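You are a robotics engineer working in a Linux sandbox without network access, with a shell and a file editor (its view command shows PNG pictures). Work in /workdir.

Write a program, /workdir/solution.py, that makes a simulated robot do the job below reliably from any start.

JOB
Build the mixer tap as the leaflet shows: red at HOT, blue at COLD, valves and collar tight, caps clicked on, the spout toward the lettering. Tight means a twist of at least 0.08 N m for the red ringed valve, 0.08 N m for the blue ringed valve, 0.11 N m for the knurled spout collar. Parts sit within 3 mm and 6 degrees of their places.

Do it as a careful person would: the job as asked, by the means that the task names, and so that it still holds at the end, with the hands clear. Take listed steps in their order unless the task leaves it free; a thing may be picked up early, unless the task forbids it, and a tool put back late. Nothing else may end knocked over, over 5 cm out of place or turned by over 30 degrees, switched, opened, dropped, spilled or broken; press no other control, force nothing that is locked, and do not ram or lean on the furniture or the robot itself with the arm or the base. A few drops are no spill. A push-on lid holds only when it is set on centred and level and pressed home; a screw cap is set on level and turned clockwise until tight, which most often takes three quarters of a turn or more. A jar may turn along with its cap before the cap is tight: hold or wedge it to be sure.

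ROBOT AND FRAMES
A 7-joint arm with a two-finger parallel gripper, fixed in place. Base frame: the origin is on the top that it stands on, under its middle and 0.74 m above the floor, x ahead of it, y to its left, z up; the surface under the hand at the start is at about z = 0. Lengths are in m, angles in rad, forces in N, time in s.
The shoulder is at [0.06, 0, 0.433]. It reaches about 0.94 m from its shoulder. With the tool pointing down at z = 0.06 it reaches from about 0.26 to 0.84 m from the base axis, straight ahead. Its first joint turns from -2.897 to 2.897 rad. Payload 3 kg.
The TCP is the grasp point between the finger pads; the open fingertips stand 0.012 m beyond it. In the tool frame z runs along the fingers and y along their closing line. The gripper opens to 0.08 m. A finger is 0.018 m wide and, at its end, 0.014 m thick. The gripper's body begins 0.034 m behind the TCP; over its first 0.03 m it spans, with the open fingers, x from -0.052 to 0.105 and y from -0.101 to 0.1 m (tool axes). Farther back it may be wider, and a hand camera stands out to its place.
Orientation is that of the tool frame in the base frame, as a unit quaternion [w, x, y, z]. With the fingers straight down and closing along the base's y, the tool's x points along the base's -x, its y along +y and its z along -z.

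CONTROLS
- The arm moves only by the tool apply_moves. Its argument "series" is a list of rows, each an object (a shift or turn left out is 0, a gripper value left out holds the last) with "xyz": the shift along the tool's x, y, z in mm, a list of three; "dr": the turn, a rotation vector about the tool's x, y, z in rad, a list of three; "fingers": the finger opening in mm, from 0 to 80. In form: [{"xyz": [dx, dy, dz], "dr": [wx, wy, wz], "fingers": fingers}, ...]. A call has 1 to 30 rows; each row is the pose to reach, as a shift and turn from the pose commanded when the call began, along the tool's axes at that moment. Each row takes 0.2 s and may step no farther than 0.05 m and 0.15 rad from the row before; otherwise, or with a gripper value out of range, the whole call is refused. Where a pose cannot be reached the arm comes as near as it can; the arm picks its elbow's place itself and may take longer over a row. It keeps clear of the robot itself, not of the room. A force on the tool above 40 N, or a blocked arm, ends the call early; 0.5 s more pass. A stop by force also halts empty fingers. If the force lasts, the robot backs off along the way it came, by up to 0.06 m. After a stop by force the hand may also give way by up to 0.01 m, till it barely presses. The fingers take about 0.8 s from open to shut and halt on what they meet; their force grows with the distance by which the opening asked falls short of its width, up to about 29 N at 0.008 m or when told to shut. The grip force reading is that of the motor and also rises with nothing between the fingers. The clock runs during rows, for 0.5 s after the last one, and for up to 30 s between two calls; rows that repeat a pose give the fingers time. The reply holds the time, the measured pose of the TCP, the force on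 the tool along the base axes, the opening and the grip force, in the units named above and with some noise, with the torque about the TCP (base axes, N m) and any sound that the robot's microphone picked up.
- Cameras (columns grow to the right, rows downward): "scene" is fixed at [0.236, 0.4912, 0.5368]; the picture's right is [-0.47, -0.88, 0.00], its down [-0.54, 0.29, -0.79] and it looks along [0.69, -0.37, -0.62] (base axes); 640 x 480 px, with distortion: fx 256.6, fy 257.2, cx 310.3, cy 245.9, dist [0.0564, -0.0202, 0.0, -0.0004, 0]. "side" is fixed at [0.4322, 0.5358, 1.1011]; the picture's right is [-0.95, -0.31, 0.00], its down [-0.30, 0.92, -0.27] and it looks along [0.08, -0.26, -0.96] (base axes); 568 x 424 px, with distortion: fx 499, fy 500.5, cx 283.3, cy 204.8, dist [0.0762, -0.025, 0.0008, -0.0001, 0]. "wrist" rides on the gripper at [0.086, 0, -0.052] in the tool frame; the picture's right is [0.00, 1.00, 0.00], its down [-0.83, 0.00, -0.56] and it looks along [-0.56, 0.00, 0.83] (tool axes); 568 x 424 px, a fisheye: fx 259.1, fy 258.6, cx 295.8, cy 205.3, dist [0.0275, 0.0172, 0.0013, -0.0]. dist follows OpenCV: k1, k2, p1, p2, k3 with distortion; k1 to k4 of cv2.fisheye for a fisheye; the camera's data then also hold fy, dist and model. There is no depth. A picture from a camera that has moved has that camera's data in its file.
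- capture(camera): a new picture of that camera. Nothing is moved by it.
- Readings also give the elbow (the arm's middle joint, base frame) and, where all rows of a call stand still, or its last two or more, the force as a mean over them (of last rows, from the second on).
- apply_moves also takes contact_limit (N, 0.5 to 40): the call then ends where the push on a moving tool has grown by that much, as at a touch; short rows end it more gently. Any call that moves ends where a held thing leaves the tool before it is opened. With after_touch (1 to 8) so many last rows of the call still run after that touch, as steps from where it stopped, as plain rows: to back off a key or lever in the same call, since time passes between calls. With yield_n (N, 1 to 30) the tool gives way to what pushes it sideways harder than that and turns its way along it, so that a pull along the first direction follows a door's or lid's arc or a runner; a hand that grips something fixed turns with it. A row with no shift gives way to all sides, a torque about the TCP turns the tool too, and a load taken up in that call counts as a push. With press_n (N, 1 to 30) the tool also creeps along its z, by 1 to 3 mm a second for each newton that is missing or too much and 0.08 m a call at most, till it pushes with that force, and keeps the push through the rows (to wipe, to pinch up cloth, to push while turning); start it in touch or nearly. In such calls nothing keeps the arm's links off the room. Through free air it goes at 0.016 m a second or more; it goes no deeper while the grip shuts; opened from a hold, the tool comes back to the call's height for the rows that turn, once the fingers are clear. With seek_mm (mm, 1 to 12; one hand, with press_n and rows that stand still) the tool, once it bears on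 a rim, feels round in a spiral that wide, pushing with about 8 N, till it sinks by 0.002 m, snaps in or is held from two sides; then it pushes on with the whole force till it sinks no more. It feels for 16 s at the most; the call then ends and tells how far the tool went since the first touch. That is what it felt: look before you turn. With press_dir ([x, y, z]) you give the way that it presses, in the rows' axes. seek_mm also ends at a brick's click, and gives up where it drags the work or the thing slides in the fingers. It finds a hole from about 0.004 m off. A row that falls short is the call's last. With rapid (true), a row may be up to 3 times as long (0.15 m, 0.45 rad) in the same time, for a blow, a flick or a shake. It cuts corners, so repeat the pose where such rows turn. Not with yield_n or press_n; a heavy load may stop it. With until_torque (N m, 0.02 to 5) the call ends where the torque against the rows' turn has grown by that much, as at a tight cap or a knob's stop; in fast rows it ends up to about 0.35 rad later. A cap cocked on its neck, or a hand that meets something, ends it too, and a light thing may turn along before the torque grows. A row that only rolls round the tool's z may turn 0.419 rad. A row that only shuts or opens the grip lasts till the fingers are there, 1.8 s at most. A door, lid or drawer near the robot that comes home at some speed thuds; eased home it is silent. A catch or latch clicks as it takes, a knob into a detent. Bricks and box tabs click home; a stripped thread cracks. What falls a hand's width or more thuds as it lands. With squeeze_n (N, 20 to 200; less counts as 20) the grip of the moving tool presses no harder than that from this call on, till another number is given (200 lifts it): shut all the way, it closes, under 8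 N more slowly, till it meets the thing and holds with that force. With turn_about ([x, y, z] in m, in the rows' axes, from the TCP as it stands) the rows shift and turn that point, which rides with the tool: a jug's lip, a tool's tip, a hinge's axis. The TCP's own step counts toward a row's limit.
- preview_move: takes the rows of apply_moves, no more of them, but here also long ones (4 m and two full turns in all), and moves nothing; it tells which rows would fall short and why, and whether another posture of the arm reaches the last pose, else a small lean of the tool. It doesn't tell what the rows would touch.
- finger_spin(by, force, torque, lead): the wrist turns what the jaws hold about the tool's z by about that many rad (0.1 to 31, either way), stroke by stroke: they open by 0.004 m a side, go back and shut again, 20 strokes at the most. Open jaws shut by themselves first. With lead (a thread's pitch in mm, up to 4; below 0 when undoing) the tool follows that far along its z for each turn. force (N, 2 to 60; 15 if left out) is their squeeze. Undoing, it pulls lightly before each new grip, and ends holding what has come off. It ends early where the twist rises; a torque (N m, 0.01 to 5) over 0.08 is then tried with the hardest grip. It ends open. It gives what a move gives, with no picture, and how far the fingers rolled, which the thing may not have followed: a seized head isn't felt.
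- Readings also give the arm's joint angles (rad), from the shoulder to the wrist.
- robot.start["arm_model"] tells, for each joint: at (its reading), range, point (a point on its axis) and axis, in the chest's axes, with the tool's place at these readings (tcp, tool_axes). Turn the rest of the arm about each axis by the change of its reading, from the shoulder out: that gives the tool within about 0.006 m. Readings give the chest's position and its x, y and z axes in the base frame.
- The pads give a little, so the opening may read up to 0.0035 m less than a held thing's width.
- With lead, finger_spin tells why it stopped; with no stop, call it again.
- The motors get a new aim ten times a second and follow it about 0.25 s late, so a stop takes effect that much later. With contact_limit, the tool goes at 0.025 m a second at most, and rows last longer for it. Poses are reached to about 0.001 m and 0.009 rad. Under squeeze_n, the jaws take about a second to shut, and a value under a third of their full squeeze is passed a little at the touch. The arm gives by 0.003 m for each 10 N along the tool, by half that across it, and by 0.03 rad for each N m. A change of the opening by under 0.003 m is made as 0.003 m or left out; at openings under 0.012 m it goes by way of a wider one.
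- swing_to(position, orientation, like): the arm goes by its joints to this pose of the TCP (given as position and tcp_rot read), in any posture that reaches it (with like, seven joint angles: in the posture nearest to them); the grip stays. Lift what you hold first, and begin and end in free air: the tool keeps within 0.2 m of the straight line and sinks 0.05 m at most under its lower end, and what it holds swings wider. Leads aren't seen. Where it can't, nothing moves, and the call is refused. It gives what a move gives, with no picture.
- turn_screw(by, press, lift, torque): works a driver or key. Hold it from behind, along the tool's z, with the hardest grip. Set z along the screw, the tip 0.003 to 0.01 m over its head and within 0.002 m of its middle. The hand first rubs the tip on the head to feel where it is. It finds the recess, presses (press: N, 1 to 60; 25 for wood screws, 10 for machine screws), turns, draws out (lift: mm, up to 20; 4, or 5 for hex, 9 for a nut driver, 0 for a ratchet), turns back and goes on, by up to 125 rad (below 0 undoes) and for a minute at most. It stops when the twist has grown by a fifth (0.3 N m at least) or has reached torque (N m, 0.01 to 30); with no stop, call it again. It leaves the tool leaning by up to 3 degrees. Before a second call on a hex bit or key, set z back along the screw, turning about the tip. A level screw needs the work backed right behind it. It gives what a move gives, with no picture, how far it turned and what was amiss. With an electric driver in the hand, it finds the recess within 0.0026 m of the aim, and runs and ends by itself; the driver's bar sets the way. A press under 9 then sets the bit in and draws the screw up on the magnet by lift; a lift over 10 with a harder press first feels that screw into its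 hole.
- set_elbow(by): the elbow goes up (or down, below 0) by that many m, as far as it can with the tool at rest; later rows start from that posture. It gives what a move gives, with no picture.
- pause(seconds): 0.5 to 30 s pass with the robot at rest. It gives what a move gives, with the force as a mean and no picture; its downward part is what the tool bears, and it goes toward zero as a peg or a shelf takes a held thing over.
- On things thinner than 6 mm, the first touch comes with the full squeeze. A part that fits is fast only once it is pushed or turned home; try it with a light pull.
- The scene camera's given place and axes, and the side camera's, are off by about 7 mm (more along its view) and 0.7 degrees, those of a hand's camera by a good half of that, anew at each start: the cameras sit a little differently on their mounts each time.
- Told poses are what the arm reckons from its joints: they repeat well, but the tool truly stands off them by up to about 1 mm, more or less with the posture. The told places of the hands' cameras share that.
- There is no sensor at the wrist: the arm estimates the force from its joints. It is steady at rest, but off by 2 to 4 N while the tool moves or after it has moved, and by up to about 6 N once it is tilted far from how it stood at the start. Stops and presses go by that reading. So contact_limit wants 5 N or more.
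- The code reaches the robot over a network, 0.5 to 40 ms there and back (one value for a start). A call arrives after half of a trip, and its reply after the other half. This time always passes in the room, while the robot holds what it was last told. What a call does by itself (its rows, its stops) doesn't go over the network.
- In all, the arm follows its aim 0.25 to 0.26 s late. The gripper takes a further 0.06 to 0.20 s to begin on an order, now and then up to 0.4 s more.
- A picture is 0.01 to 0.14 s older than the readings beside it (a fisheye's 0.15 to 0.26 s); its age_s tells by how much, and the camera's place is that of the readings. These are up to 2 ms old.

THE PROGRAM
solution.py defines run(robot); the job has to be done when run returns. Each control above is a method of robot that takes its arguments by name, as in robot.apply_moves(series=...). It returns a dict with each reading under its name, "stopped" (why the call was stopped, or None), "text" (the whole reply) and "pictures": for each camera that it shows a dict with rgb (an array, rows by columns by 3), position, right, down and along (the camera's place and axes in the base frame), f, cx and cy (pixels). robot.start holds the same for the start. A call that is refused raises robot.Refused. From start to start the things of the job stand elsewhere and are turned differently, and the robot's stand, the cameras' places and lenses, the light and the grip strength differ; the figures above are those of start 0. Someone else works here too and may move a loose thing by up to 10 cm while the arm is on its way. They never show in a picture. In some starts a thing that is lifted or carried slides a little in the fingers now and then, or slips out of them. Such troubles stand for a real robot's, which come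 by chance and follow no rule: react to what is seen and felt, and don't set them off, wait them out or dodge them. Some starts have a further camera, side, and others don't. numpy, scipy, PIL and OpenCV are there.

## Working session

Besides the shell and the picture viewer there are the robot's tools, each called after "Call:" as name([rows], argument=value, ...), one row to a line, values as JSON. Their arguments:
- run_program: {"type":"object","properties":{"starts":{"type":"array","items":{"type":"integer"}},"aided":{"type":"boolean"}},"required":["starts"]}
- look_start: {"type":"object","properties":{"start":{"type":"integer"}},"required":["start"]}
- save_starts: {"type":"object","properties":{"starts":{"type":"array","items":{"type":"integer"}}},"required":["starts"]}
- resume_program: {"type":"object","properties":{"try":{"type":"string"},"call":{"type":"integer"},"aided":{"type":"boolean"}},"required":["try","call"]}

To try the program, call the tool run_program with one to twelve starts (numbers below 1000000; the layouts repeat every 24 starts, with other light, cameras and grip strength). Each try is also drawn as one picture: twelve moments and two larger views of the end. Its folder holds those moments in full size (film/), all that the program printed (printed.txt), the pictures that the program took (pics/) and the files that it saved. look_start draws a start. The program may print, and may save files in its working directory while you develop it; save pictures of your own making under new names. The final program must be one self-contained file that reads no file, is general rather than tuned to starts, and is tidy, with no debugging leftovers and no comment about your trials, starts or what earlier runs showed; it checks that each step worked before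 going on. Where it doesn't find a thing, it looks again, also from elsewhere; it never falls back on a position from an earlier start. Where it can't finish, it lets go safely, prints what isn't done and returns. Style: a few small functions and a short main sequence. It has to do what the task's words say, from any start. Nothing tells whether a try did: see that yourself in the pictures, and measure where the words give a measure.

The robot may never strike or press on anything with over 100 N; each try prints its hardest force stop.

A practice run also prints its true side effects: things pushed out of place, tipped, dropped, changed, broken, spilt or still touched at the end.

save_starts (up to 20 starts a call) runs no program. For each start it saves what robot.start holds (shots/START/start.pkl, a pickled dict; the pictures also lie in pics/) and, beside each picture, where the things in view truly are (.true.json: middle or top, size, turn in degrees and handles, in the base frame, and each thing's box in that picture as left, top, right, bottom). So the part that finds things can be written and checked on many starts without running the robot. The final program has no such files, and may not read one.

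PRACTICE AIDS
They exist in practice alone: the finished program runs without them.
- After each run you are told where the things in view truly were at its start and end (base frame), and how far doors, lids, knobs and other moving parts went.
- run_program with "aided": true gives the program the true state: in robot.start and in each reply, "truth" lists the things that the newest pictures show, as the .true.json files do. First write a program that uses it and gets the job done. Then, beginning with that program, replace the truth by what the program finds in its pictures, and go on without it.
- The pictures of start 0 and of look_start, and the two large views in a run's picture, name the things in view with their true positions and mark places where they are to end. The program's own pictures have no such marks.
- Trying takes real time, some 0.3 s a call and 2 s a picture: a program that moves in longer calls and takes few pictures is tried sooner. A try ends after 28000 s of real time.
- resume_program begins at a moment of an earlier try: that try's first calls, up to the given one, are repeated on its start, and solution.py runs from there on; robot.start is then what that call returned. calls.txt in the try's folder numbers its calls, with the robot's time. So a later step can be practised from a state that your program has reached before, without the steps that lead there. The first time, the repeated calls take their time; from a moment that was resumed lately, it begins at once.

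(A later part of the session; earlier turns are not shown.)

```bash
cd /workdir && cat src/c_arm.py src/d_plan.py
```

```text
# ---------------------------------------------------------------- the arm

FINGER_POINTS, PALM_POINTS = skin(FINGER, 7), skin(PALM + CAMERA_CASE, 15)
BALL_RADII = np.array([48, 55, 58, 78, 70, 65])


def finger_points(opening):
    """Points on both fingers, for one opening or many."""
    one = FINGER_POINTS + np.multiply.outer(opening, [0, 0.5, 0])[..., None, :]
    return np.concatenate([one, one * [1, -1, 1]], axis=-2)


def gap(solid, points):
    """Least distance of each set of points from a solid and from the table."""
    return np.minimum(distance(solid, points, 22), points[..., 2]).min(-1)


def tightness(gaps, wanted):
    """The cost of keeping less of a gap than is wanted."""
    return np.where(gaps > 0.4, 4 * np.maximum(1 - gaps / wanted, 0) ** 2, np.inf)


class Arm:
    """The robot's moves, with a model of its joints to tell what it can reach."""

    def __init__(self, robot):
        self.robot = robot
        model = robot.start["arm_model"]
        chest = pose(1000 * np.array(robot.start["chest position"]))
        chest[:3, :3] = np.transpose(robot.start["chest axes"])
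        self.zero = np.array(model["at"])
        self.points = apply(chest, 1000 * np.array(model["point"]))
        self.axes = np.array(model["axis"]) @ chest[:3, :3].T
        self.rest = chest @ pointing(1000 * np.array(model["tcp"]), model["tool_axes"][2], model["tool_axes"][0])
        self.low, self.high = np.array(model["range"]).T
        self.low[3], self.high[5] = 0.6, 2.3
        self.held = self.grasp = self.held_width = None
        self.note(robot.start)

    def note(self, reply):
        """Take in a reply's readings, and notice when a held thing is gone."""
        w, x, y, z = reply["tcp_rot"]
        self.tool = pose(1000 * np.array(reply["position"]), Rotation.from_quat([x, y, z, w]).as_rotvec())
        self.joints = np.array(reply["joint angles"])
        self.width = 1000 * reply["width"]
        if self.held and (self.width < self.held_width - 6 or "left the tool" in (reply["stopped"] or "")):
            lost, self.held = self.held, None
            raise Slipped(f"the {lost.kind.name} slipped out of the fingers")
        return reply

    @property
    def load(self):
        """The pose of the held thing."""
        return self.tool @ inv(self.grasp)

    def chain(self, joints):
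        """The tool's poses, and a point and the direction of each axis, for many postures."""
        frame, points, axes = np.tile(np.eye(4), (len(joints), 1, 1)), [], []
        for point, axis, angle in zip(self.points, self.axes, (joints - self.zero).T):
            points.append(frame[:, :3, :3] @ point + frame[:, :3, 3])
            axes.append(frame[:, :3, :3] @ axis)
            step = pose(turn=np.outer(angle, axis))
            step[:, :3, 3] = point - step[:, :3, :3] @ point
            frame = frame @ step
        return frame @ self.rest, np.stack(points, 1), np.stack(axes, 1)

    def postures(self, goals, seed=None):
        """Elbow-up postures for many tool poses, and how strained each is (infinite if out of reach)."""
        joints = np.tile([0, 0.4, 0, 1.8, 0, 0.9, 0] if seed is None else seed, (len(goals), 1))
        if seed is None:
            wrist = goals[:, :3, 3] - 200 * goals[:, :3, 2] - self.points[0]
            joints[:, 0] = np.arctan2(wrist[:, 1], wrist[:, 0])
            tools = self.chain(joints)[0]
            roll = inv(tools) @ goals
            joints[:, 6] = np.arctan2(roll[:, 1, 0] - roll[:, 0, 1], roll[:, 0, 0] + roll[:, 1, 1])
        for round_ in range(24):
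            tools, points, axes = self.chain(joints)
            error = np.hstack([(goals - tools)[:, :3, 3] / 300, turn_of(goals @ inv(tools))])
            jacobian = np.concatenate([np.cross(axes, tools[:, None, :3, 3] - points) / 300, axes], axis=2)
            relax = np.array([0, 0, 1, 0, 0.6, 0, 0]) * (0.05 * 0.6 ** max(round_ - 8, 0) if seed is None else 0)
            stiffness = jacobian @ jacobian.transpose(0, 2, 1) + np.diag(relax + 0.004)
            step = np.linalg.solve(stiffness, jacobian @ error[..., None] - (relax * joints)[..., None])[..., 0]
            joints += step / np.maximum(abs(step).max(1, keepdims=True) / 0.4, 1)
            joints[:, :6] = np.clip(joints[:, :6], self.low[:6], self.high[:6])
        middle = (self.low[6] + self.high[6]) / 2
        joints[:, 6] = (joints[:, 6] - middle + np.pi) % (2 * np.pi) - np.pi + middle
        margin = np.minimum(joints - self.low, self.high - joints)
        strain = (np.maximum(1 - margin / 0.35, 0) ** 2).sum(1) * 3 + 0.3 * (joints[:, [2, 4]] ** 2).sum(1)
        return joints, np.where((norm(error, axis=1) < 0.004) & (margin.min(1) > 0.06), strain, np.inf)

    def body_gap(self, solid, tools, joints):
        """How far the palm, wrist and forearm keep from a solid, at tool poses near those of some postures."""
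        posed, points, _ = self.chain(joints)
        forearm = points[:, 4:5] + np.array([0, 0.25, 0.5])[:, None] * (points[:, 3:4] - points[:, 4:5])
        balls = np.concatenate([apply(tools, np.outer([-135, -185, -235], UP)), forearm + (tools - posed)[:, None, :3, 3]], axis=1)
        links = (np.minimum(distance(solid, balls, 100), balls[..., 2]) - BALL_RADII).min(1)
        return np.minimum(links, gap(solid, apply(tools, PALM_POINTS)))

    def costs(self, solid, tools, opening):
        """How awkward it is to stand at each of some tool poses (infinite where it can't be done)."""
        costs = tightness(distance(solid, apply(tools, finger_points(opening)), 6).min(1), 6)
        free = np.isfinite(costs)
        if free.any():
            joints, strain = self.postures(tools[free])
            costs[free] += strain + tightness(self.body_gap(solid, tools[free], joints), 12) + 0.05 * abs(joints - self.joints).max(1)
        return costs

    def follow(self, goals, fingers=None, **options):
        """Move through tool poses that lie close together; the reply of the last call."""
        for first in range(0, len(goals), 30):
            steps = inv(self.tool) @ goals[first:first + 30]
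            rows = [{"xyz": step[:3, 3].tolist(), "dr": turn_of(step).tolist()} for step in steps]
            if fingers is not None:
                rows[0]["fingers"] = float(np.clip(fingers, 0, 80))
            reply = self.note(self.robot.apply_moves(series=rows, **options))
            if reply["stopped"] or norm((self.tool - goals[first:first + 30][-1])[:3, 3]) > 8:
                break
        return reply

    def line(self, goal, stride=30, **options):
        """Move straight to a tool pose."""
        step = inv(self.tool) @ goal
        count = int(max(norm(step[:3, 3]) / stride, norm(turn_of(step)) / 0.12)) + 1
        share = np.arange(1, count + 1)[:, None] / count
        return self.follow(self.tool @ pose(share * step[:3, 3], share * turn_of(step)), **options)

    def settle(self, goal, point=(0, 0, 0), within=0.4):
        """Correct the tool's pose till a point that rides with it is where it should be."""
        for _ in range(8):
            if norm(apply(self.tool - goal, np.array([point]))[0, :2]) < within and self.is_at(goal, 1, 0.015):
                break
            self.line(goal)

    def is_at(self, goal, shift=6, turn=0.06):
        step = inv(self.tool) @ goal
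        return norm(step[:3, 3]) < shift and norm(turn_of(step)) < turn

    def wait(self, seconds=0.5):
        return self.note(self.robot.pause(seconds=seconds))

    def fingers(self, opening):
        return self.note(self.robot.apply_moves(series=[{"fingers": float(np.clip(opening, 0, 80))}] * 2))

    def clearance(self, solid, knots):
        """The postures along a way, how far it keeps off a solid, and by how much that is more than is wanted."""
        points = finger_points(self.width)
        if self.held:
            points = np.vstack([points, apply(inv(self.grasp), self.held.kind.points)])
        knots = np.clip(knots, self.low - 0.2, self.high)
        path = np.vstack([np.linspace(a, b, int(abs(b - a).max() / 0.02) + 2) for a, b in zip(knots, knots[1:])])
        tools = self.chain(path)[0]
        gaps = np.minimum(self.body_gap(solid, tools, path), gap(solid, apply(tools, points)))
        wanted = [gaps[k] - 1.5 + 0.1 * norm((tools - tools[k])[:, :3, 3], axis=1) for k in (0, -1)]
        return path, gaps, (gaps - np.minimum(np.minimum(*wanted), 20)).min()

    def way_up(self, solid, tool, joints, height):
        """Postures that lead from a tool pose up to a height: straight, backward or by a step aside."""
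        options = []
        for shift in [np.zeros(3), -70 * tool[:3, 2], *apply(spins(8), np.array([[60.0, 0, 0]]))[:, 0]]:
            out = pose(shift) @ tool
            knots = [joints, *self.postures(np.array([out, lift(max(height - out[2, 3], 0)) @ out]), joints)[0]]
            options.append((self.clearance(solid, knots)[2], knots))
            if options[-1][0] >= 0:
                break
        return max(options, key=lambda option: option[0])[1]

    def route(self, solid, goal):
        """Tool poses along the lowest way to a goal that keeps clear of a solid."""
        end, options = self.postures(goal[None])[0][0], []
        for rise in (0, 35, 70, 110, 160, 220, 290):
            height = min(self.tool[2, 3], goal[2, 3]) + rise
            knots = self.way_up(solid, self.tool, self.joints, height) + self.way_up(solid, goal, end, height)[::-1]
            path, gaps, spare = self.clearance(solid, knots)
            if gaps.min() > min(gaps[0], gaps[-1], 5) - 2:
                options.append((spare, path))
                if spare >= 0:
                    break
        if not options:
            raise Trouble("there is no free way for the hand")
        return self.chain(max(options, key=lambda option: option[0])[1])[0]

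    def travel(self, solid, goal, fingers=None):
        """Move through free air to a tool pose."""
        for attempt in range(3):
            tools = self.route(solid, goal)
            steps = inv(tools[:-1]) @ tools[1:]
            effort = np.cumsum(np.maximum(norm(steps[:, :3, 3], axis=1) / 24, norm(turn_of(steps), axis=1) / 0.1))
            rows = np.concatenate([tools[1:][np.diff(effort.astype(int), prepend=0) > 0], [goal]])
            reply = self.follow(rows, fingers)
            if self.is_at(goal):
                return
            print("DBG travel short", attempt, reply["text"][:300], np.round(self.joints, 2))
            self.unwind()
        raise Trouble("the arm did not get where it was sent")

    def unwind(self):
        """Rise well clear of everything and take a relaxed posture there."""
        self.line(lift(max(380 - self.tool[2, 3], 0)) @ self.tool)
        joints = np.array([self.joints[0] + self.joints[2] * np.cos(self.joints[1]), 0, 0, 2.0, 0, np.pi - 2.0, -0.8])
        home = self.chain(joints[None])[0][0]
        x, y, z, w = Rotation.from_matrix(home[:3, :3]).as_quat()
        self.note(self.robot.swing_to(position=(home[:3, 3] / 1000).tolist(), orientation=[w, x, y, z], like=joints.tolist()))


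# ---------------------------------------------------------------- choosing grasps

@dataclass
class Reach:
    """A way for the hand to get at a part or at its place."""
    cost: float = np.inf
    grasp: Grasp = None
    tool: np.ndarray = None
    hover: np.ndarray = None
    opening: float = 0.0


def best_reach(arm, solid, thing, grasps, rise=55.0, straight=False, turns=None, then=lambda grasp: 0.0):
    """The best way to get at a thing among all else that is solid, with one of some grasps.

    The hand comes from straight above or, unless straight is set, along its fingers.
    What a grasp will cost later on is told by then(grasp).
    """
    parts = thing.pose @ spins(turns or thing.kind.symmetry)
    tools = np.array([parts @ grasp.tool for grasp in grasps]).reshape(-1, 4, 4)
    owners = np.repeat(grasps, len(parts))
    kept = np.flatnonzero(apply(tools, PALM_POINTS[::3])[..., 2].min(1) > 2)
    shut = apply(tools[kept], finger_points(np.array([grasp.width for grasp in owners[kept]])))
    kept = kept[(shut[..., 2].min(1) > 0.8) & (distance(solid, shut, 1).min(1) > -0.5)]
    best = Reach()
    if not len(kept):
        return best
    joints, costs = arm.postures(tools[kept])
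    costs += 0.12 * abs(joints - arm.joints).max(1) + [grasp.cost for grasp in owners[kept]]
    floors = costs + tightness(arm.body_gap(solid + thing.solid, tools[kept], joints), 12)
    then = functools.lru_cache(None)(then)
    for index in np.argsort(floors):
        if floors[index] >= best.cost:
            break
        tool, grasp = tools[kept[index]], owners[kept[index]]
        for way in [UP] if straight or tool[2, 2] < -0.99 else [UP, -tool[:3, 2]]:
            path = pose(np.outer([0, 0.1, 0.25, 0.45, 0.7, 1], rise * way))
            openings = np.minimum(grasp.width + np.array([16, 9, 5]), 80)
            fingers = distance(solid, apply((path @ tool)[:, None], finger_points(openings)), 6).min((0, 2))
            tight = tightness(fingers, 6) + [0, 0.7, 1.5]
            if floors[index] + tight.min() < best.cost:
                body = arm.body_gap(solid + thing.solid, path @ tool, np.tile(joints[index], (6, 1))).min()
                load = distance(solid, apply(path, thing.points), 1).min(1)
                cost = costs[index] + tight.min() + tightness(body, 12)
                if load.min() > min(load[0], 0) - 2.5 and cost < best.cost and cost + then(grasp) < best.cost:
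                    best = Reach(cost + then(grasp), grasp, tool, path[-1] @ tool, openings[tight.argmin()])
    return best


def fingertip_reaches(arm, solid, top):
    """The easiest tool poses that set the shut fingertips on a point, with their costs."""
    leans = np.radians(grid(*[(0, -15, 15, -30, 30)] * 2))
    lowest = np.column_stack([9 * np.sign(leans[:, 1]), 14 * np.sign(leans[:, 0]), np.full(len(leans), 12)])
    tips = pose(turn=np.column_stack([leans, 0 * leans[:, 0]])) @ leaning(0) @ pose(-lowest)
    tools = (pose(top) @ spins(24)[:, None] @ tips).reshape(-1, 4, 4)
    extra = np.tile(4 * (leans ** 2).sum(1) + 0.4 * (leans != 0).sum(1), 24)
    costs = extra + np.maximum(arm.costs(solid, tools, 0), arm.costs(solid, lift(40) @ tools, 0))
    order = np.argsort(costs)[:min(np.isfinite(costs).sum(), 50)]
    return tools[order], extra[order], costs[order]


def best_slide(arm, solid, thing, then):
    """The best way to slide a thing out of a corner under the fingertips: a reach, and the slide itself.

    What it will cost to grip the thing afterward is told by then(thing).
    """
    top = apply(thing.pose, 27 * UP[None])[0] + 10.5 * UP if thing.lies else thing.pose[:3, 3] + thing.kind.height * UP
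    moves = grid(np.arange(16) * np.pi / 8, (0, 12, 25, 45, 70, 100), (0, -0.2, 0.2, -0.4, 0.4) if thing.lies else (0,))
    heading, length, twist = moves[(moves[:, 1] > 0) | (moves[:, 0] == 0)].T
    shifts = np.column_stack([np.cos(heading), np.sin(heading), 0 * heading]) * length[:, None]
    shares = np.linspace(0, 1, 10)[:, None, None]
    paths = pose(top + shares * shifts, shares * np.outer(twist, UP)) @ pose(-top)
    gaps = distance(solid, apply(paths, thing.points), 3).min(-1)
    around = apply(paths[-1], np.vstack([thing.points[::9], top + np.outer([40, 70, 100], UP).repeat(8, axis=0)]))
    gains = np.sqrt(np.maximum(distance(solid, around, 110), 0)).mean(1)
    gains -= gains[0] + length / 400 + abs(twist) / 10
    free = np.flatnonzero((gaps.min(0) > min(gaps[0, 0], 1) - 1) & (length + abs(twist) > 0))
    tools, extra, at_start = fingertip_reaches(arm, solid, top)
    options = []
    for index in sorted(free, key=lambda index: -gains[index])[:80 * bool(len(tools))]:
        costs = np.max([at_start] + [extra + arm.costs(solid, step @ tools, 0) for step in paths[3::3, index]], axis=0)
        if np.isfinite(costs.min()):
            after = min(then(Thing(thing.kind, paths[-1, index] @ thing.pose)), 20 if gains[index] > 0.1 else np.inf)
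            tool = tools[costs.argmin()]
            options.append((Reach(costs.min() + after + 0.1 * len(options), None, tool, lift(40) @ tool), paths[-1, index]))
            if min(reach.cost for reach, _ in options) < 4 + len(options) / 2:
                break
    return min(options, key=lambda option: option[0].cost, default=(Reach(), None))


def view_from(arm, world, point, range_, avoid=(), subject=None, heading=None):
    """Put the hand's camera where it sees a point from above, from a side other than those to avoid."""
    solid = world.solid()
    yaw, lean, slant, far = grid(np.arange(16) * np.pi / 8, (-0.5, -0.25, 0, 0.25), (0.1, 0.35, 0.6), (1, 1.4, 1.9)).T
    offsets = np.column_stack([np.sin(slant), 0 * slant, np.cos(slant)]) * (range_ * far)[:, None]
    hands = pose(offsets, np.outer(lean, (0, 1, 0))) @ pose(turn=(np.pi, 0, 0)) @ pose(-CAMERA[:3, 3])
    tools = pose(point) @ spin(yaw) @ hands
    eyes = (tools @ CAMERA)[:, :3, 3]
    joints, strain = arm.postures(tools)
    cost = strain + 0.3 * abs(joints - arm.joints).max(1) + 3 * lean ** 2 + 2 * slant ** 2 + 4 * (far - 1)
    cost += np.where(slant + lean > 0.7, np.inf, 0)
    if heading is not None:
        cost += 4 * (1 - np.cos(yaw - heading))
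    for eye in avoid:
        cost += 8 * np.maximum(1 - norm(eyes - eye, axis=1) / (0.7 * range_), 0)
    best = np.inf, None
    marks = point[None] if subject is None else apply(subject.pose, subject.kind.points[::5])
    others = world.solid(subject)
    for index in np.argsort(cost):
        if cost[index] >= best[0]:
            break
        tool = tools[index:index + 1]
        if min(arm.body_gap(solid, tool, joints[index:index + 1])[0], gap(solid, apply(tool, finger_points(80)))[0]) > 15:
            total = cost[index] + 12 * hidden(others, marks + 2 * UP, eyes[index]).mean()
            best = min(best, (total, tool[0]), key=lambda option: option[0])
    if best[1] is None:
        raise Trouble("no place to look from")
    arm.travel(solid, best[1], fingers=80)
```

```bash
cd /workdir && cat src/e_pic.py src/e_see.py
```

```text
# ---------------------------------------------------------------- reading pictures

def ramp(value, low, high):
    return np.clip((value - low) / (high - low), 0, 1)


def blur(image, sigma):
    return cv2.GaussianBlur(image, (0, 0), sigma)


def sample(image, pixels):
    pixels = pixels.astype(np.float32)
    return cv2.remap(image, pixels[..., 0], pixels[..., 1], cv2.INTER_LINEAR)


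def hues(rgb):
    """The logarithms of red and of blue over green."""
    image = blur(rgb.astype(np.float32), 0.8) + 4
    return np.log(image[..., [0, 2]] / image[..., 1:2])


class Picture:
    """A picture of the hand's camera, with maps of its paints and of the directions of its edges."""

    def __init__(self, data, mount, green, width):
        self.lens = data
        self.told = pointing(1000 * np.array(data["position"]), data["along"], data["right"])
        self.pose = self.told @ mount
        jaw = box(-12, 12, width / 2 - 0.5, width / 2 + 17, -10, 14) + box(-13, 13, width / 2, width / 2 + 30, -34, -10)
        self.hand = moved(self.told @ inv(CAMERA), jaw + moved(spin(np.pi), jaw) + box(-40, 28, -110, 110, -60, -30))
        self.tone = blur(data["rgb"].astype(np.float32), 0.7)
        red, blue = np.moveaxis(hues(data["rgb"]) - green, -1, 0)
        self.paint = np.stack([ramp(np.hypot(red, blue), 0.19, 0.09), ramp(np.hypot(red - 0.26, blue - 0.1), 0.2, 0.1),
                               ramp(red + 0.5 * np.minimum(blue, 0), 0.55, 0.85), ramp(blue - red, 0.15, 0.4),
                               ramp(-blue, 0.3, 0.5) * ramp(red, 0.1, 0.3) * ramp(red, 1.0, 0.8)], axis=-1)
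        dy, dx = np.gradient(np.log(self.tone + 15), axis=(0, 1))
        energy = (dx ** 2 + dy ** 2).sum(-1, keepdims=True) + 0.05 ** 2
        self.grain = np.stack([(dx ** 2 - dy ** 2).sum(-1), 2 * (dx * dy).sum(-1)], axis=-1) / energy

    @property
    def eye(self):
        return self.pose[:3, 3]

    def project(self, points, camera=None):
        camera = self.pose if camera is None else camera
        local = (points - camera[:3, 3]) @ camera[:3, :3]
        off_axis = norm(local[..., :2], axis=-1, keepdims=True) + 1e-9
        angle = np.arctan2(off_axis, local[..., 2:])
        bent = angle * np.polyval([*self.lens["dist"][3::-1], 1], angle ** 2)
        return local[..., :2] * bent / off_axis * [self.lens["f"], self.lens["fy"]] + [self.lens["cx"], self.lens["cy"]]

    def hit(self, pixels, height):
        """Where the rays of some pixels meet a level plane."""
        flat = (np.array(pixels, float) - [self.lens["cx"], self.lens["cy"]]) / [self.lens["f"], self.lens["fy"]]
        bent = angle = norm(flat, axis=-1, keepdims=True) + 1e-9
        for _ in range(6):
            angle = bent / np.polyval([*self.lens["dist"][3::-1], 1], angle ** 2)
        rays = np.concatenate([flat / bent * np.sin(angle), np.cos(angle)], axis=-1) @ self.pose[:3, :3].T
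        return self.eye + rays * (height - self.eye[2]) / np.minimum(rays[..., 2:], -0.02)

    def shows(self, points, solid=()):
        """Which points lie in the picture, with neither the hand nor a solid in front."""
        pixels = self.project(points)
        size = np.array(self.tone.shape[1::-1])
        inside = ((pixels > 4) & (pixels < size - 5)).all(-1) & (norm(pixels - size / 2, axis=-1) < 0.47 * size[0])
        if inside.any():
            inside[inside] = ~hidden(self.hand + list(solid), points[inside], self.eye)
        return inside

    def normals(self, marks):
        pixels = self.project(marks)
        along = pixels[:, 1] - pixels[:, 0]
        return pixels[:, 0], along[:, ::-1] * [1, -1] / (norm(along, axis=1, keepdims=True) + 1e-12)

    def edge_match(self, marks, shifts, spread=1.0):
        """For each shift of some marks, how many of them lie on edges that run their way."""
        x, y = self.normals(marks)[1].T
        grain = sample(blur(self.grain, spread), self.project(marks[:, 0] + shifts[:, None]))
        return (grain * np.column_stack([x * x - y * y, 2 * x * y])).sum((1, 2))

    def edges_near(self, marks, reach):
        """The nearest clear edge across each mark: where it is, its normal, and whether there is one."""
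        pixels, normals = self.normals(marks)
        steps = np.arange(-reach - 1, reach + 1.01, 0.25)
        tones = sample(self.tone, pixels[:, None] + steps[:, None] * normals[:, None])
        slopes, steps = norm(tones[:, 4:] - tones[:, :-4], axis=2), steps[2:-2]
        peak = np.clip(np.argmax(slopes * np.exp(-0.5 * (steps / reach) ** 2), axis=1), 2, len(steps) - 3)
        before, top, after = (slopes[np.arange(len(peak)), peak + k] for k in (-2, 0, 2))
        offset = steps[peak] + 0.5 * np.clip(0.5 * (before - after) / (before - 2 * top + after - 1e-6), -1, 1)
        return pixels + offset[:, None] * normals, normals, (top > 5) & (top > 0.97 * np.maximum(before, after))

    def blobs(self, mask, smallest, largest):
        """The middles of a mask's patches that have about a part's size (mm^2)."""
        _, _, stats, middles = cv2.connectedComponentsWithStats(mask.astype(np.uint8))
        spots = self.hit(middles[1:], 10)
        areas = stats[1:, cv2.CC_STAT_AREA] * (norm(spots - self.eye, axis=1) / self.lens["f"]) ** 2
        return middles[1:][(areas > smallest) & (areas < largest) & (stats[1:, cv2.CC_STAT_AREA] > 5)]

    def bare(self, solid):
        """The mask of the pixels that see the table's plane past the hand and a solid."""
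        height, width = self.tone.shape[:2]
        spots = self.hit(np.mgrid[1:width:3, 1:height:3].T, 0)
        free = self.shows(spots.reshape(-1, 3), solid).reshape(spots.shape[:2])
        return cv2.resize(cv2.erode(free.astype(np.uint8), None), (width, height), interpolation=cv2.INTER_NEAREST) > 0


def visible_lines(picture, kind, place, solid):
    marks = kind.lines(apply(inv(place), picture.eye[None])[0])
    return marks[picture.shows(apply(place, marks[:, 0]), solid + moved(place, kind.solid))]


def match(pictures, kind, place, solid, shifts=np.zeros((1, 3)), spread=1.0, painted=True):
    """How well a part, shifted from a pose in each of several ways, fits the pictures' edges and paints (0 to 1)."""
    edges, marked = np.zeros(len(shifts)), 12.0
    paints, dabbed = np.zeros((5, len(shifts))), np.zeros(5)
    for picture in pictures:
        marks = apply(place, visible_lines(picture, kind, place, solid))
        dabs = apply(place, kind.dabs)
        sight = (picture.eye - dabs) / norm(picture.eye - dabs, axis=1, keepdims=True)
        seen = ((kind.normals @ place[:3, :3].T * sight).sum(1) > 0.35) & picture.shows(dabs, solid + moved(place, kind.solid))
        weight = (150 / max(norm(picture.eye - place[:3, 3]), 150)) ** 2
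        if len(marks):
            edges += weight * picture.edge_match(marks, shifts, spread)
            marked += weight * len(marks)
            for paint in set(kind.paints[seen]):
                points = dabs[seen & (kind.paints == paint)] + shifts[:, None]
                paints[paint] += weight * sample(picture.paint[..., paint], picture.project(points)).sum(1)
                dabbed[paint] += weight * points.shape[1]
    shares = [paints[paint] / (dabbed[paint] + 1) for paint in set(kind.paints)] if painted and kind is not SPOUT else [0.8]
    return np.sqrt(np.maximum(edges / marked, 0) * np.prod(shares, axis=0) ** (1 / len(shares)))


def hunt(pictures, kind, places, solid, shifts, spread=1.5):
    """The best match among some poses and shifts of a part."""
    best = Thing(kind, places[0])
    for place in places:
        scores = match(pictures, kind, place, solid, shifts, spread)
        if scores.max() > best.score:
            best = Thing(kind, pose(shifts[scores.argmax()]) @ place, score=scores.max())
    return best


def adjust(misses, spreads, values, scale):
    """Least squares that shrug off misses beyond a scale (pixels); each value is expected within its spread of 0."""
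    for _ in range(3):
        miss = misses(values * spreads)
        slopes = np.array([misses((values + 1e-3 * unit) * spreads) - miss for unit in np.eye(len(values))]) / 1e-3
        weighted = slopes / (1 + (miss / scale) ** 2)
        values = values - np.linalg.solve(weighted @ slopes.T + np.eye(len(values)), weighted @ miss + values)
    return values


def edge_misses(picture, marks, place, reach):
    """A function of a thing's and the camera's pose: how far its marks lie from the edges found near them."""
    if not len(marks):
        return lambda *_: np.empty(0)
    found, normals, clear = picture.edges_near(apply(place, marks), reach)
    return lambda new, camera=None: ((picture.project(apply(new, marks[:, 0]), camera) - found) * normals).sum(1)[clear]


def refine(pictures, lines, place, pivot, spreads, reaches=(3, 2, 1.5)):
    """Shift and turn a pose about a pivot's axes till the marks that lines(picture, pose) gives lie on edges."""
    def placed(change):
        return pivot @ pose(change[:3], change[3:]) @ inv(pivot) @ place

    values, spreads = np.zeros(6), np.array(spreads, float)
    for reach in reaches:
        now = placed(values * spreads)
        views = [edge_misses(picture, lines(picture, now), now, reach) for picture in pictures]
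        values = adjust(lambda change: np.concatenate([view(placed(change)) for view in views]), spreads, values, reach / 3)
    return placed(values * spreads)


# ---------------------------------------------------------------- finding things

SURE, LIKELY = 0.42, 0.25         # scores of a match


def level_shifts(reach, step):
    shifts = grid(*[np.arange(-reach, reach + 0.01, step)] * 2, [0])
    return shifts[norm(shifts, axis=1) <= reach + 0.01]


def table_hue(rgb):
    """The hue of the green table in a picture, or None if too little of it shows."""
    hue = hues(rgb)
    red, blue = hue[..., 0], hue[..., 1]
    green = (red < -0.1) & (blue < -0.02) & (red + blue < -0.22) & (abs(red - blue) < 0.25)
    return np.median(hue[green], axis=0) if green.mean() > 0.05 else None


def tap_lines(picture, tap, solid=()):
    return FIXTURE_LINES[picture.shows(apply(tap, FIXTURE_LINES[:, 0]), moved(tap, FIXTURE) + list(solid))]


def shift_tap(picture, tap, reach):
    """The tap's pose near a guess as one picture has it, and how well it fits there."""
    marks = tap_lines(picture, tap)
    if len(marks) < 80:
        return tap, 0.0
    shifts = np.vstack([level_shifts(reach, 2) + height * UP for height in np.arange(-12, 13, 4)])
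    tap = pose(shifts[picture.edge_match(apply(tap, marks), shifts, 2).argmax()]) @ tap
    tap = refine([picture], tap_lines, tap, tap, [6, 6, 6, 0.01, 0.01, 0.04], (5, 3, 2))
    marks = tap_lines(picture, tap)
    return tap, picture.edge_match(apply(tap, marks), np.zeros((1, 3)))[0] / max(len(marks), 80)


def spot_tap(picture):
    """The tap's pose from the red and the blue dot on its plate, or None."""
    best = None, 0.4
    dots = [picture.hit(picture.blobs(picture.paint[..., paint] > 0.5, 60, 900), PLATE_TOP) for paint in (RED, BLUE)]
    for red, blue in itertools.product(*dots):
        if abs(norm(blue - red) - norm(DOTS[1] - DOTS[0])) < 15:
            guess = pose((red + blue) / 2, np.arctan2(*(blue - red)[1::-1]) * UP) @ pose(-DOTS.mean(0))
            best = max(best, shift_tap(picture, guess, 6), key=lambda option: option[1])
    return None if best[0] is None else pose(best[0][:3, 3] * [1, 1, 0], np.arctan2(*best[0][1::-1, 0]) * UP)


def calibrate(pictures, tap):
    """The tap's pose and the camera's true seat on the hand, from pictures taken from several sides."""
    def solved(change):
        return tap @ pose((*change[:2], 0), change[2] * UP), pose(change[3:6], change[6:])

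    values, spreads = np.zeros(9), np.array([20, 20, 0.05, 6, 6, 8, 0.01, 0.01, 0.01])
    fits = [(picture, *shift_tap(picture, tap, 22)) for picture in pictures]
    views = [(picture, edge_misses(picture, tap_lines(picture, own), own, 1.5)) for picture, own, score in fits if score > 0.4]
    if len(views) < 3:
        raise Trouble("the tap does not show clearly")
    for scale in (20, 5, 1.5, 0.5):
        values = adjust(lambda change: np.concatenate([view(solved(change)[0], picture.told @ solved(change)[1])
                                                       for picture, view in views]), spreads, values, scale)
    return solved(values * spreads)


def spot_leaflet(pictures, tap):
    """The leaflet's pose: pale along its foot, with the green table before and beside it."""
    xs, depths = np.linspace(-200, 200, 21), np.linspace(5, 50, 5)
    pale = apply(LEAFLET_LEAN, np.vstack([grid(xs, [0], [6]), grid([-204, 204], [0], depths)]))
    green = np.vstack([grid(xs, [-6], [0]), grid([-218, 218], depths - 5, [0])])
    shifts = grid(np.arange(-420, 221, 6), np.arange(165, 310, 5), [0]) @ tap[:3, :3].T
    tables = [picture.paint[..., GREEN] * picture.bare(moved(tap, FIXTURE)) for picture in pictures]
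    best = 0, None
    for yaw in np.arange(-0.4, 0.41, 0.04):
        place = tap @ spin(yaw)
        shares = []
        for points in (pale, green):
            points = apply(place, points) + shifts[:, None]
            shares.append(np.max([sample(table, p.project(points)) for table, p in zip(tables, pictures)], axis=0))
        scores = (1 - shares[0]).mean(1) * shares[1].mean(1)
        best = max(best, (scores.max(), pose(shifts[scores.argmax()]) @ place), key=lambda option: option[0])
    if best[0] < 0.4:
        return None
    edges = apply(LEAFLET_LEAN, np.vstack([stroke((-210, 0, 0), (210, 0, 0), 6)]
                                          + [stroke((x, 0, 0), (x, 0, 120), 6) for x in (-210, 210)]))
    return refine(pictures, lambda picture, at: edges[picture.shows(apply(at, edges[:, 0]), moved(tap, FIXTURE))],
                  best[1], best[1], [8, 8, 0, 0, 0, 0.03], (6, 4, 2))


def rests(kind):
    """The poses in which a part may rest on a level top, each with a point that it may be noticed by."""
    if kind in VALVES:
        lying = [pointing((0, 0, max(10.5, 8 * np.cos(up))), (np.cos(up), 0, np.sin(up)), UP) for up in (0, 0.6)]
        return [(pose(), 36)] + [(turn @ rest, height) for rest, height in zip(lying + lying[:1], (36, 36, 3)) for turn in spins(24)]
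    return [(turn, kind.height - 4) for turn in spins(24)[:6 if kind is HANDLE else 1]]


def identify(pictures, picture, pixel, kinds, solid):
    """The parts that may explain a patch in one of some pictures."""
    options = []
    for kind in kinds:
        for rest, height in rests(kind):
            point = apply(rest, height * UP[None])
            place = pose(picture.hit(pixel, point[0, 2]) - point[0]) @ rest
            if picture.shows(apply(place, height * UP[None]), solid)[0] and distance(solid, apply(place, kind.points)).min() > -7:
                options.append(hunt([picture], kind, [place], solid, level_shifts(8, 2)))
    options = sorted(options, key=lambda thing: -thing.score)[:3]
    return [polish(pictures, thing, solid) for thing in options if thing.score > 0.15]


def polish(pictures, thing, solid, reach=4):
    """The thing's pose fitted to the edges in some pictures, with its score there."""
    kind = thing.kind
    pictures = [picture for picture in pictures if picture.shows(thing.middle[None])[0]]
    if not pictures:
        return Thing(kind, thing.pose)
    place = hunt(pictures, kind, [thing.pose], solid, level_shifts(reach, 1.5)).pose
    upright = not thing.lies
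    leaning = kind in VALVES and not upright and abs(place[2, 2]) > 0.1
    pivot = pointing(Thing(kind, place).middle, UP, place[:3, 0] if upright else place[:3, 2])
    spreads = [3, 3, 3 * leaning, 0, 0.2 * leaning, 0.15 * (not upright or kind.symmetry < 24)]
    place = refine(pictures, lambda picture, at: visible_lines(picture, kind, at, solid), place, pivot, spreads)
    return Thing(kind, place, score=match(pictures, kind, place, solid)[0])


def sort_out(pictures, world):
    """The parts that some pictures show besides the known ones, the surest first."""
    solid = world.solid()
    options = [Thing(kind, world.tap @ pose(hole)) for kind in VALVES for hole in RACK_HOLES]
    for thing in options:
        thing.score = match(pictures, thing.kind, thing.pose, solid)[0]
    for paint, kinds in ((RED, (RED_VALVE, RED_CAP)), (BLUE, (BLUE_VALVE, BLUE_CAP)), (None, (SHROUD, HANDLE, COLLAR, BUSH))):
        patches, tried = [], []
        for picture in pictures:
            if paint is None:
                pixels = picture.blobs(blur((1 - picture.paint[..., GREEN]) * picture.bare(solid), 1.5) > 0.5, 200, 3000)
            else:
                pixels = picture.blobs(picture.paint[..., paint] > 0.5, 20, 900)
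            patches += [(picture, pixel, picture.hit(pixel, 12)) for pixel in pixels]
        for picture, pixel, spot in sorted(patches, key=lambda patch: norm((patch[2] - patch[0].eye) * [2, 2, 1])):
            sure = sum((thing.solid for thing in options if thing.score > SURE), [])
            if sum(norm(spot - old) < 10 for old in tried) < 2 and not hidden(sure, spot[None] - 8 * UP, picture.eye)[0]:
                if norm(spot - picture.eye) < 1.7 * picture.eye[2]:
                    found = identify(pictures, picture, pixel, kinds, solid)
                    options += found
                    tried += [spot] * bool(found)
    things = []
    for thing in sorted(options, key=lambda thing: -thing.score):
        if thing.score > LIKELY and not any(overlap(thing, other) for other in things + world.things):
            things.append(thing)
    return things


def overlap(one, other):
    axis = np.outer(np.linspace(0.1, 0.9, 7) * one.kind.height, UP)
    return distance(other.solid, apply(one.pose, axis)).min() < 1
```

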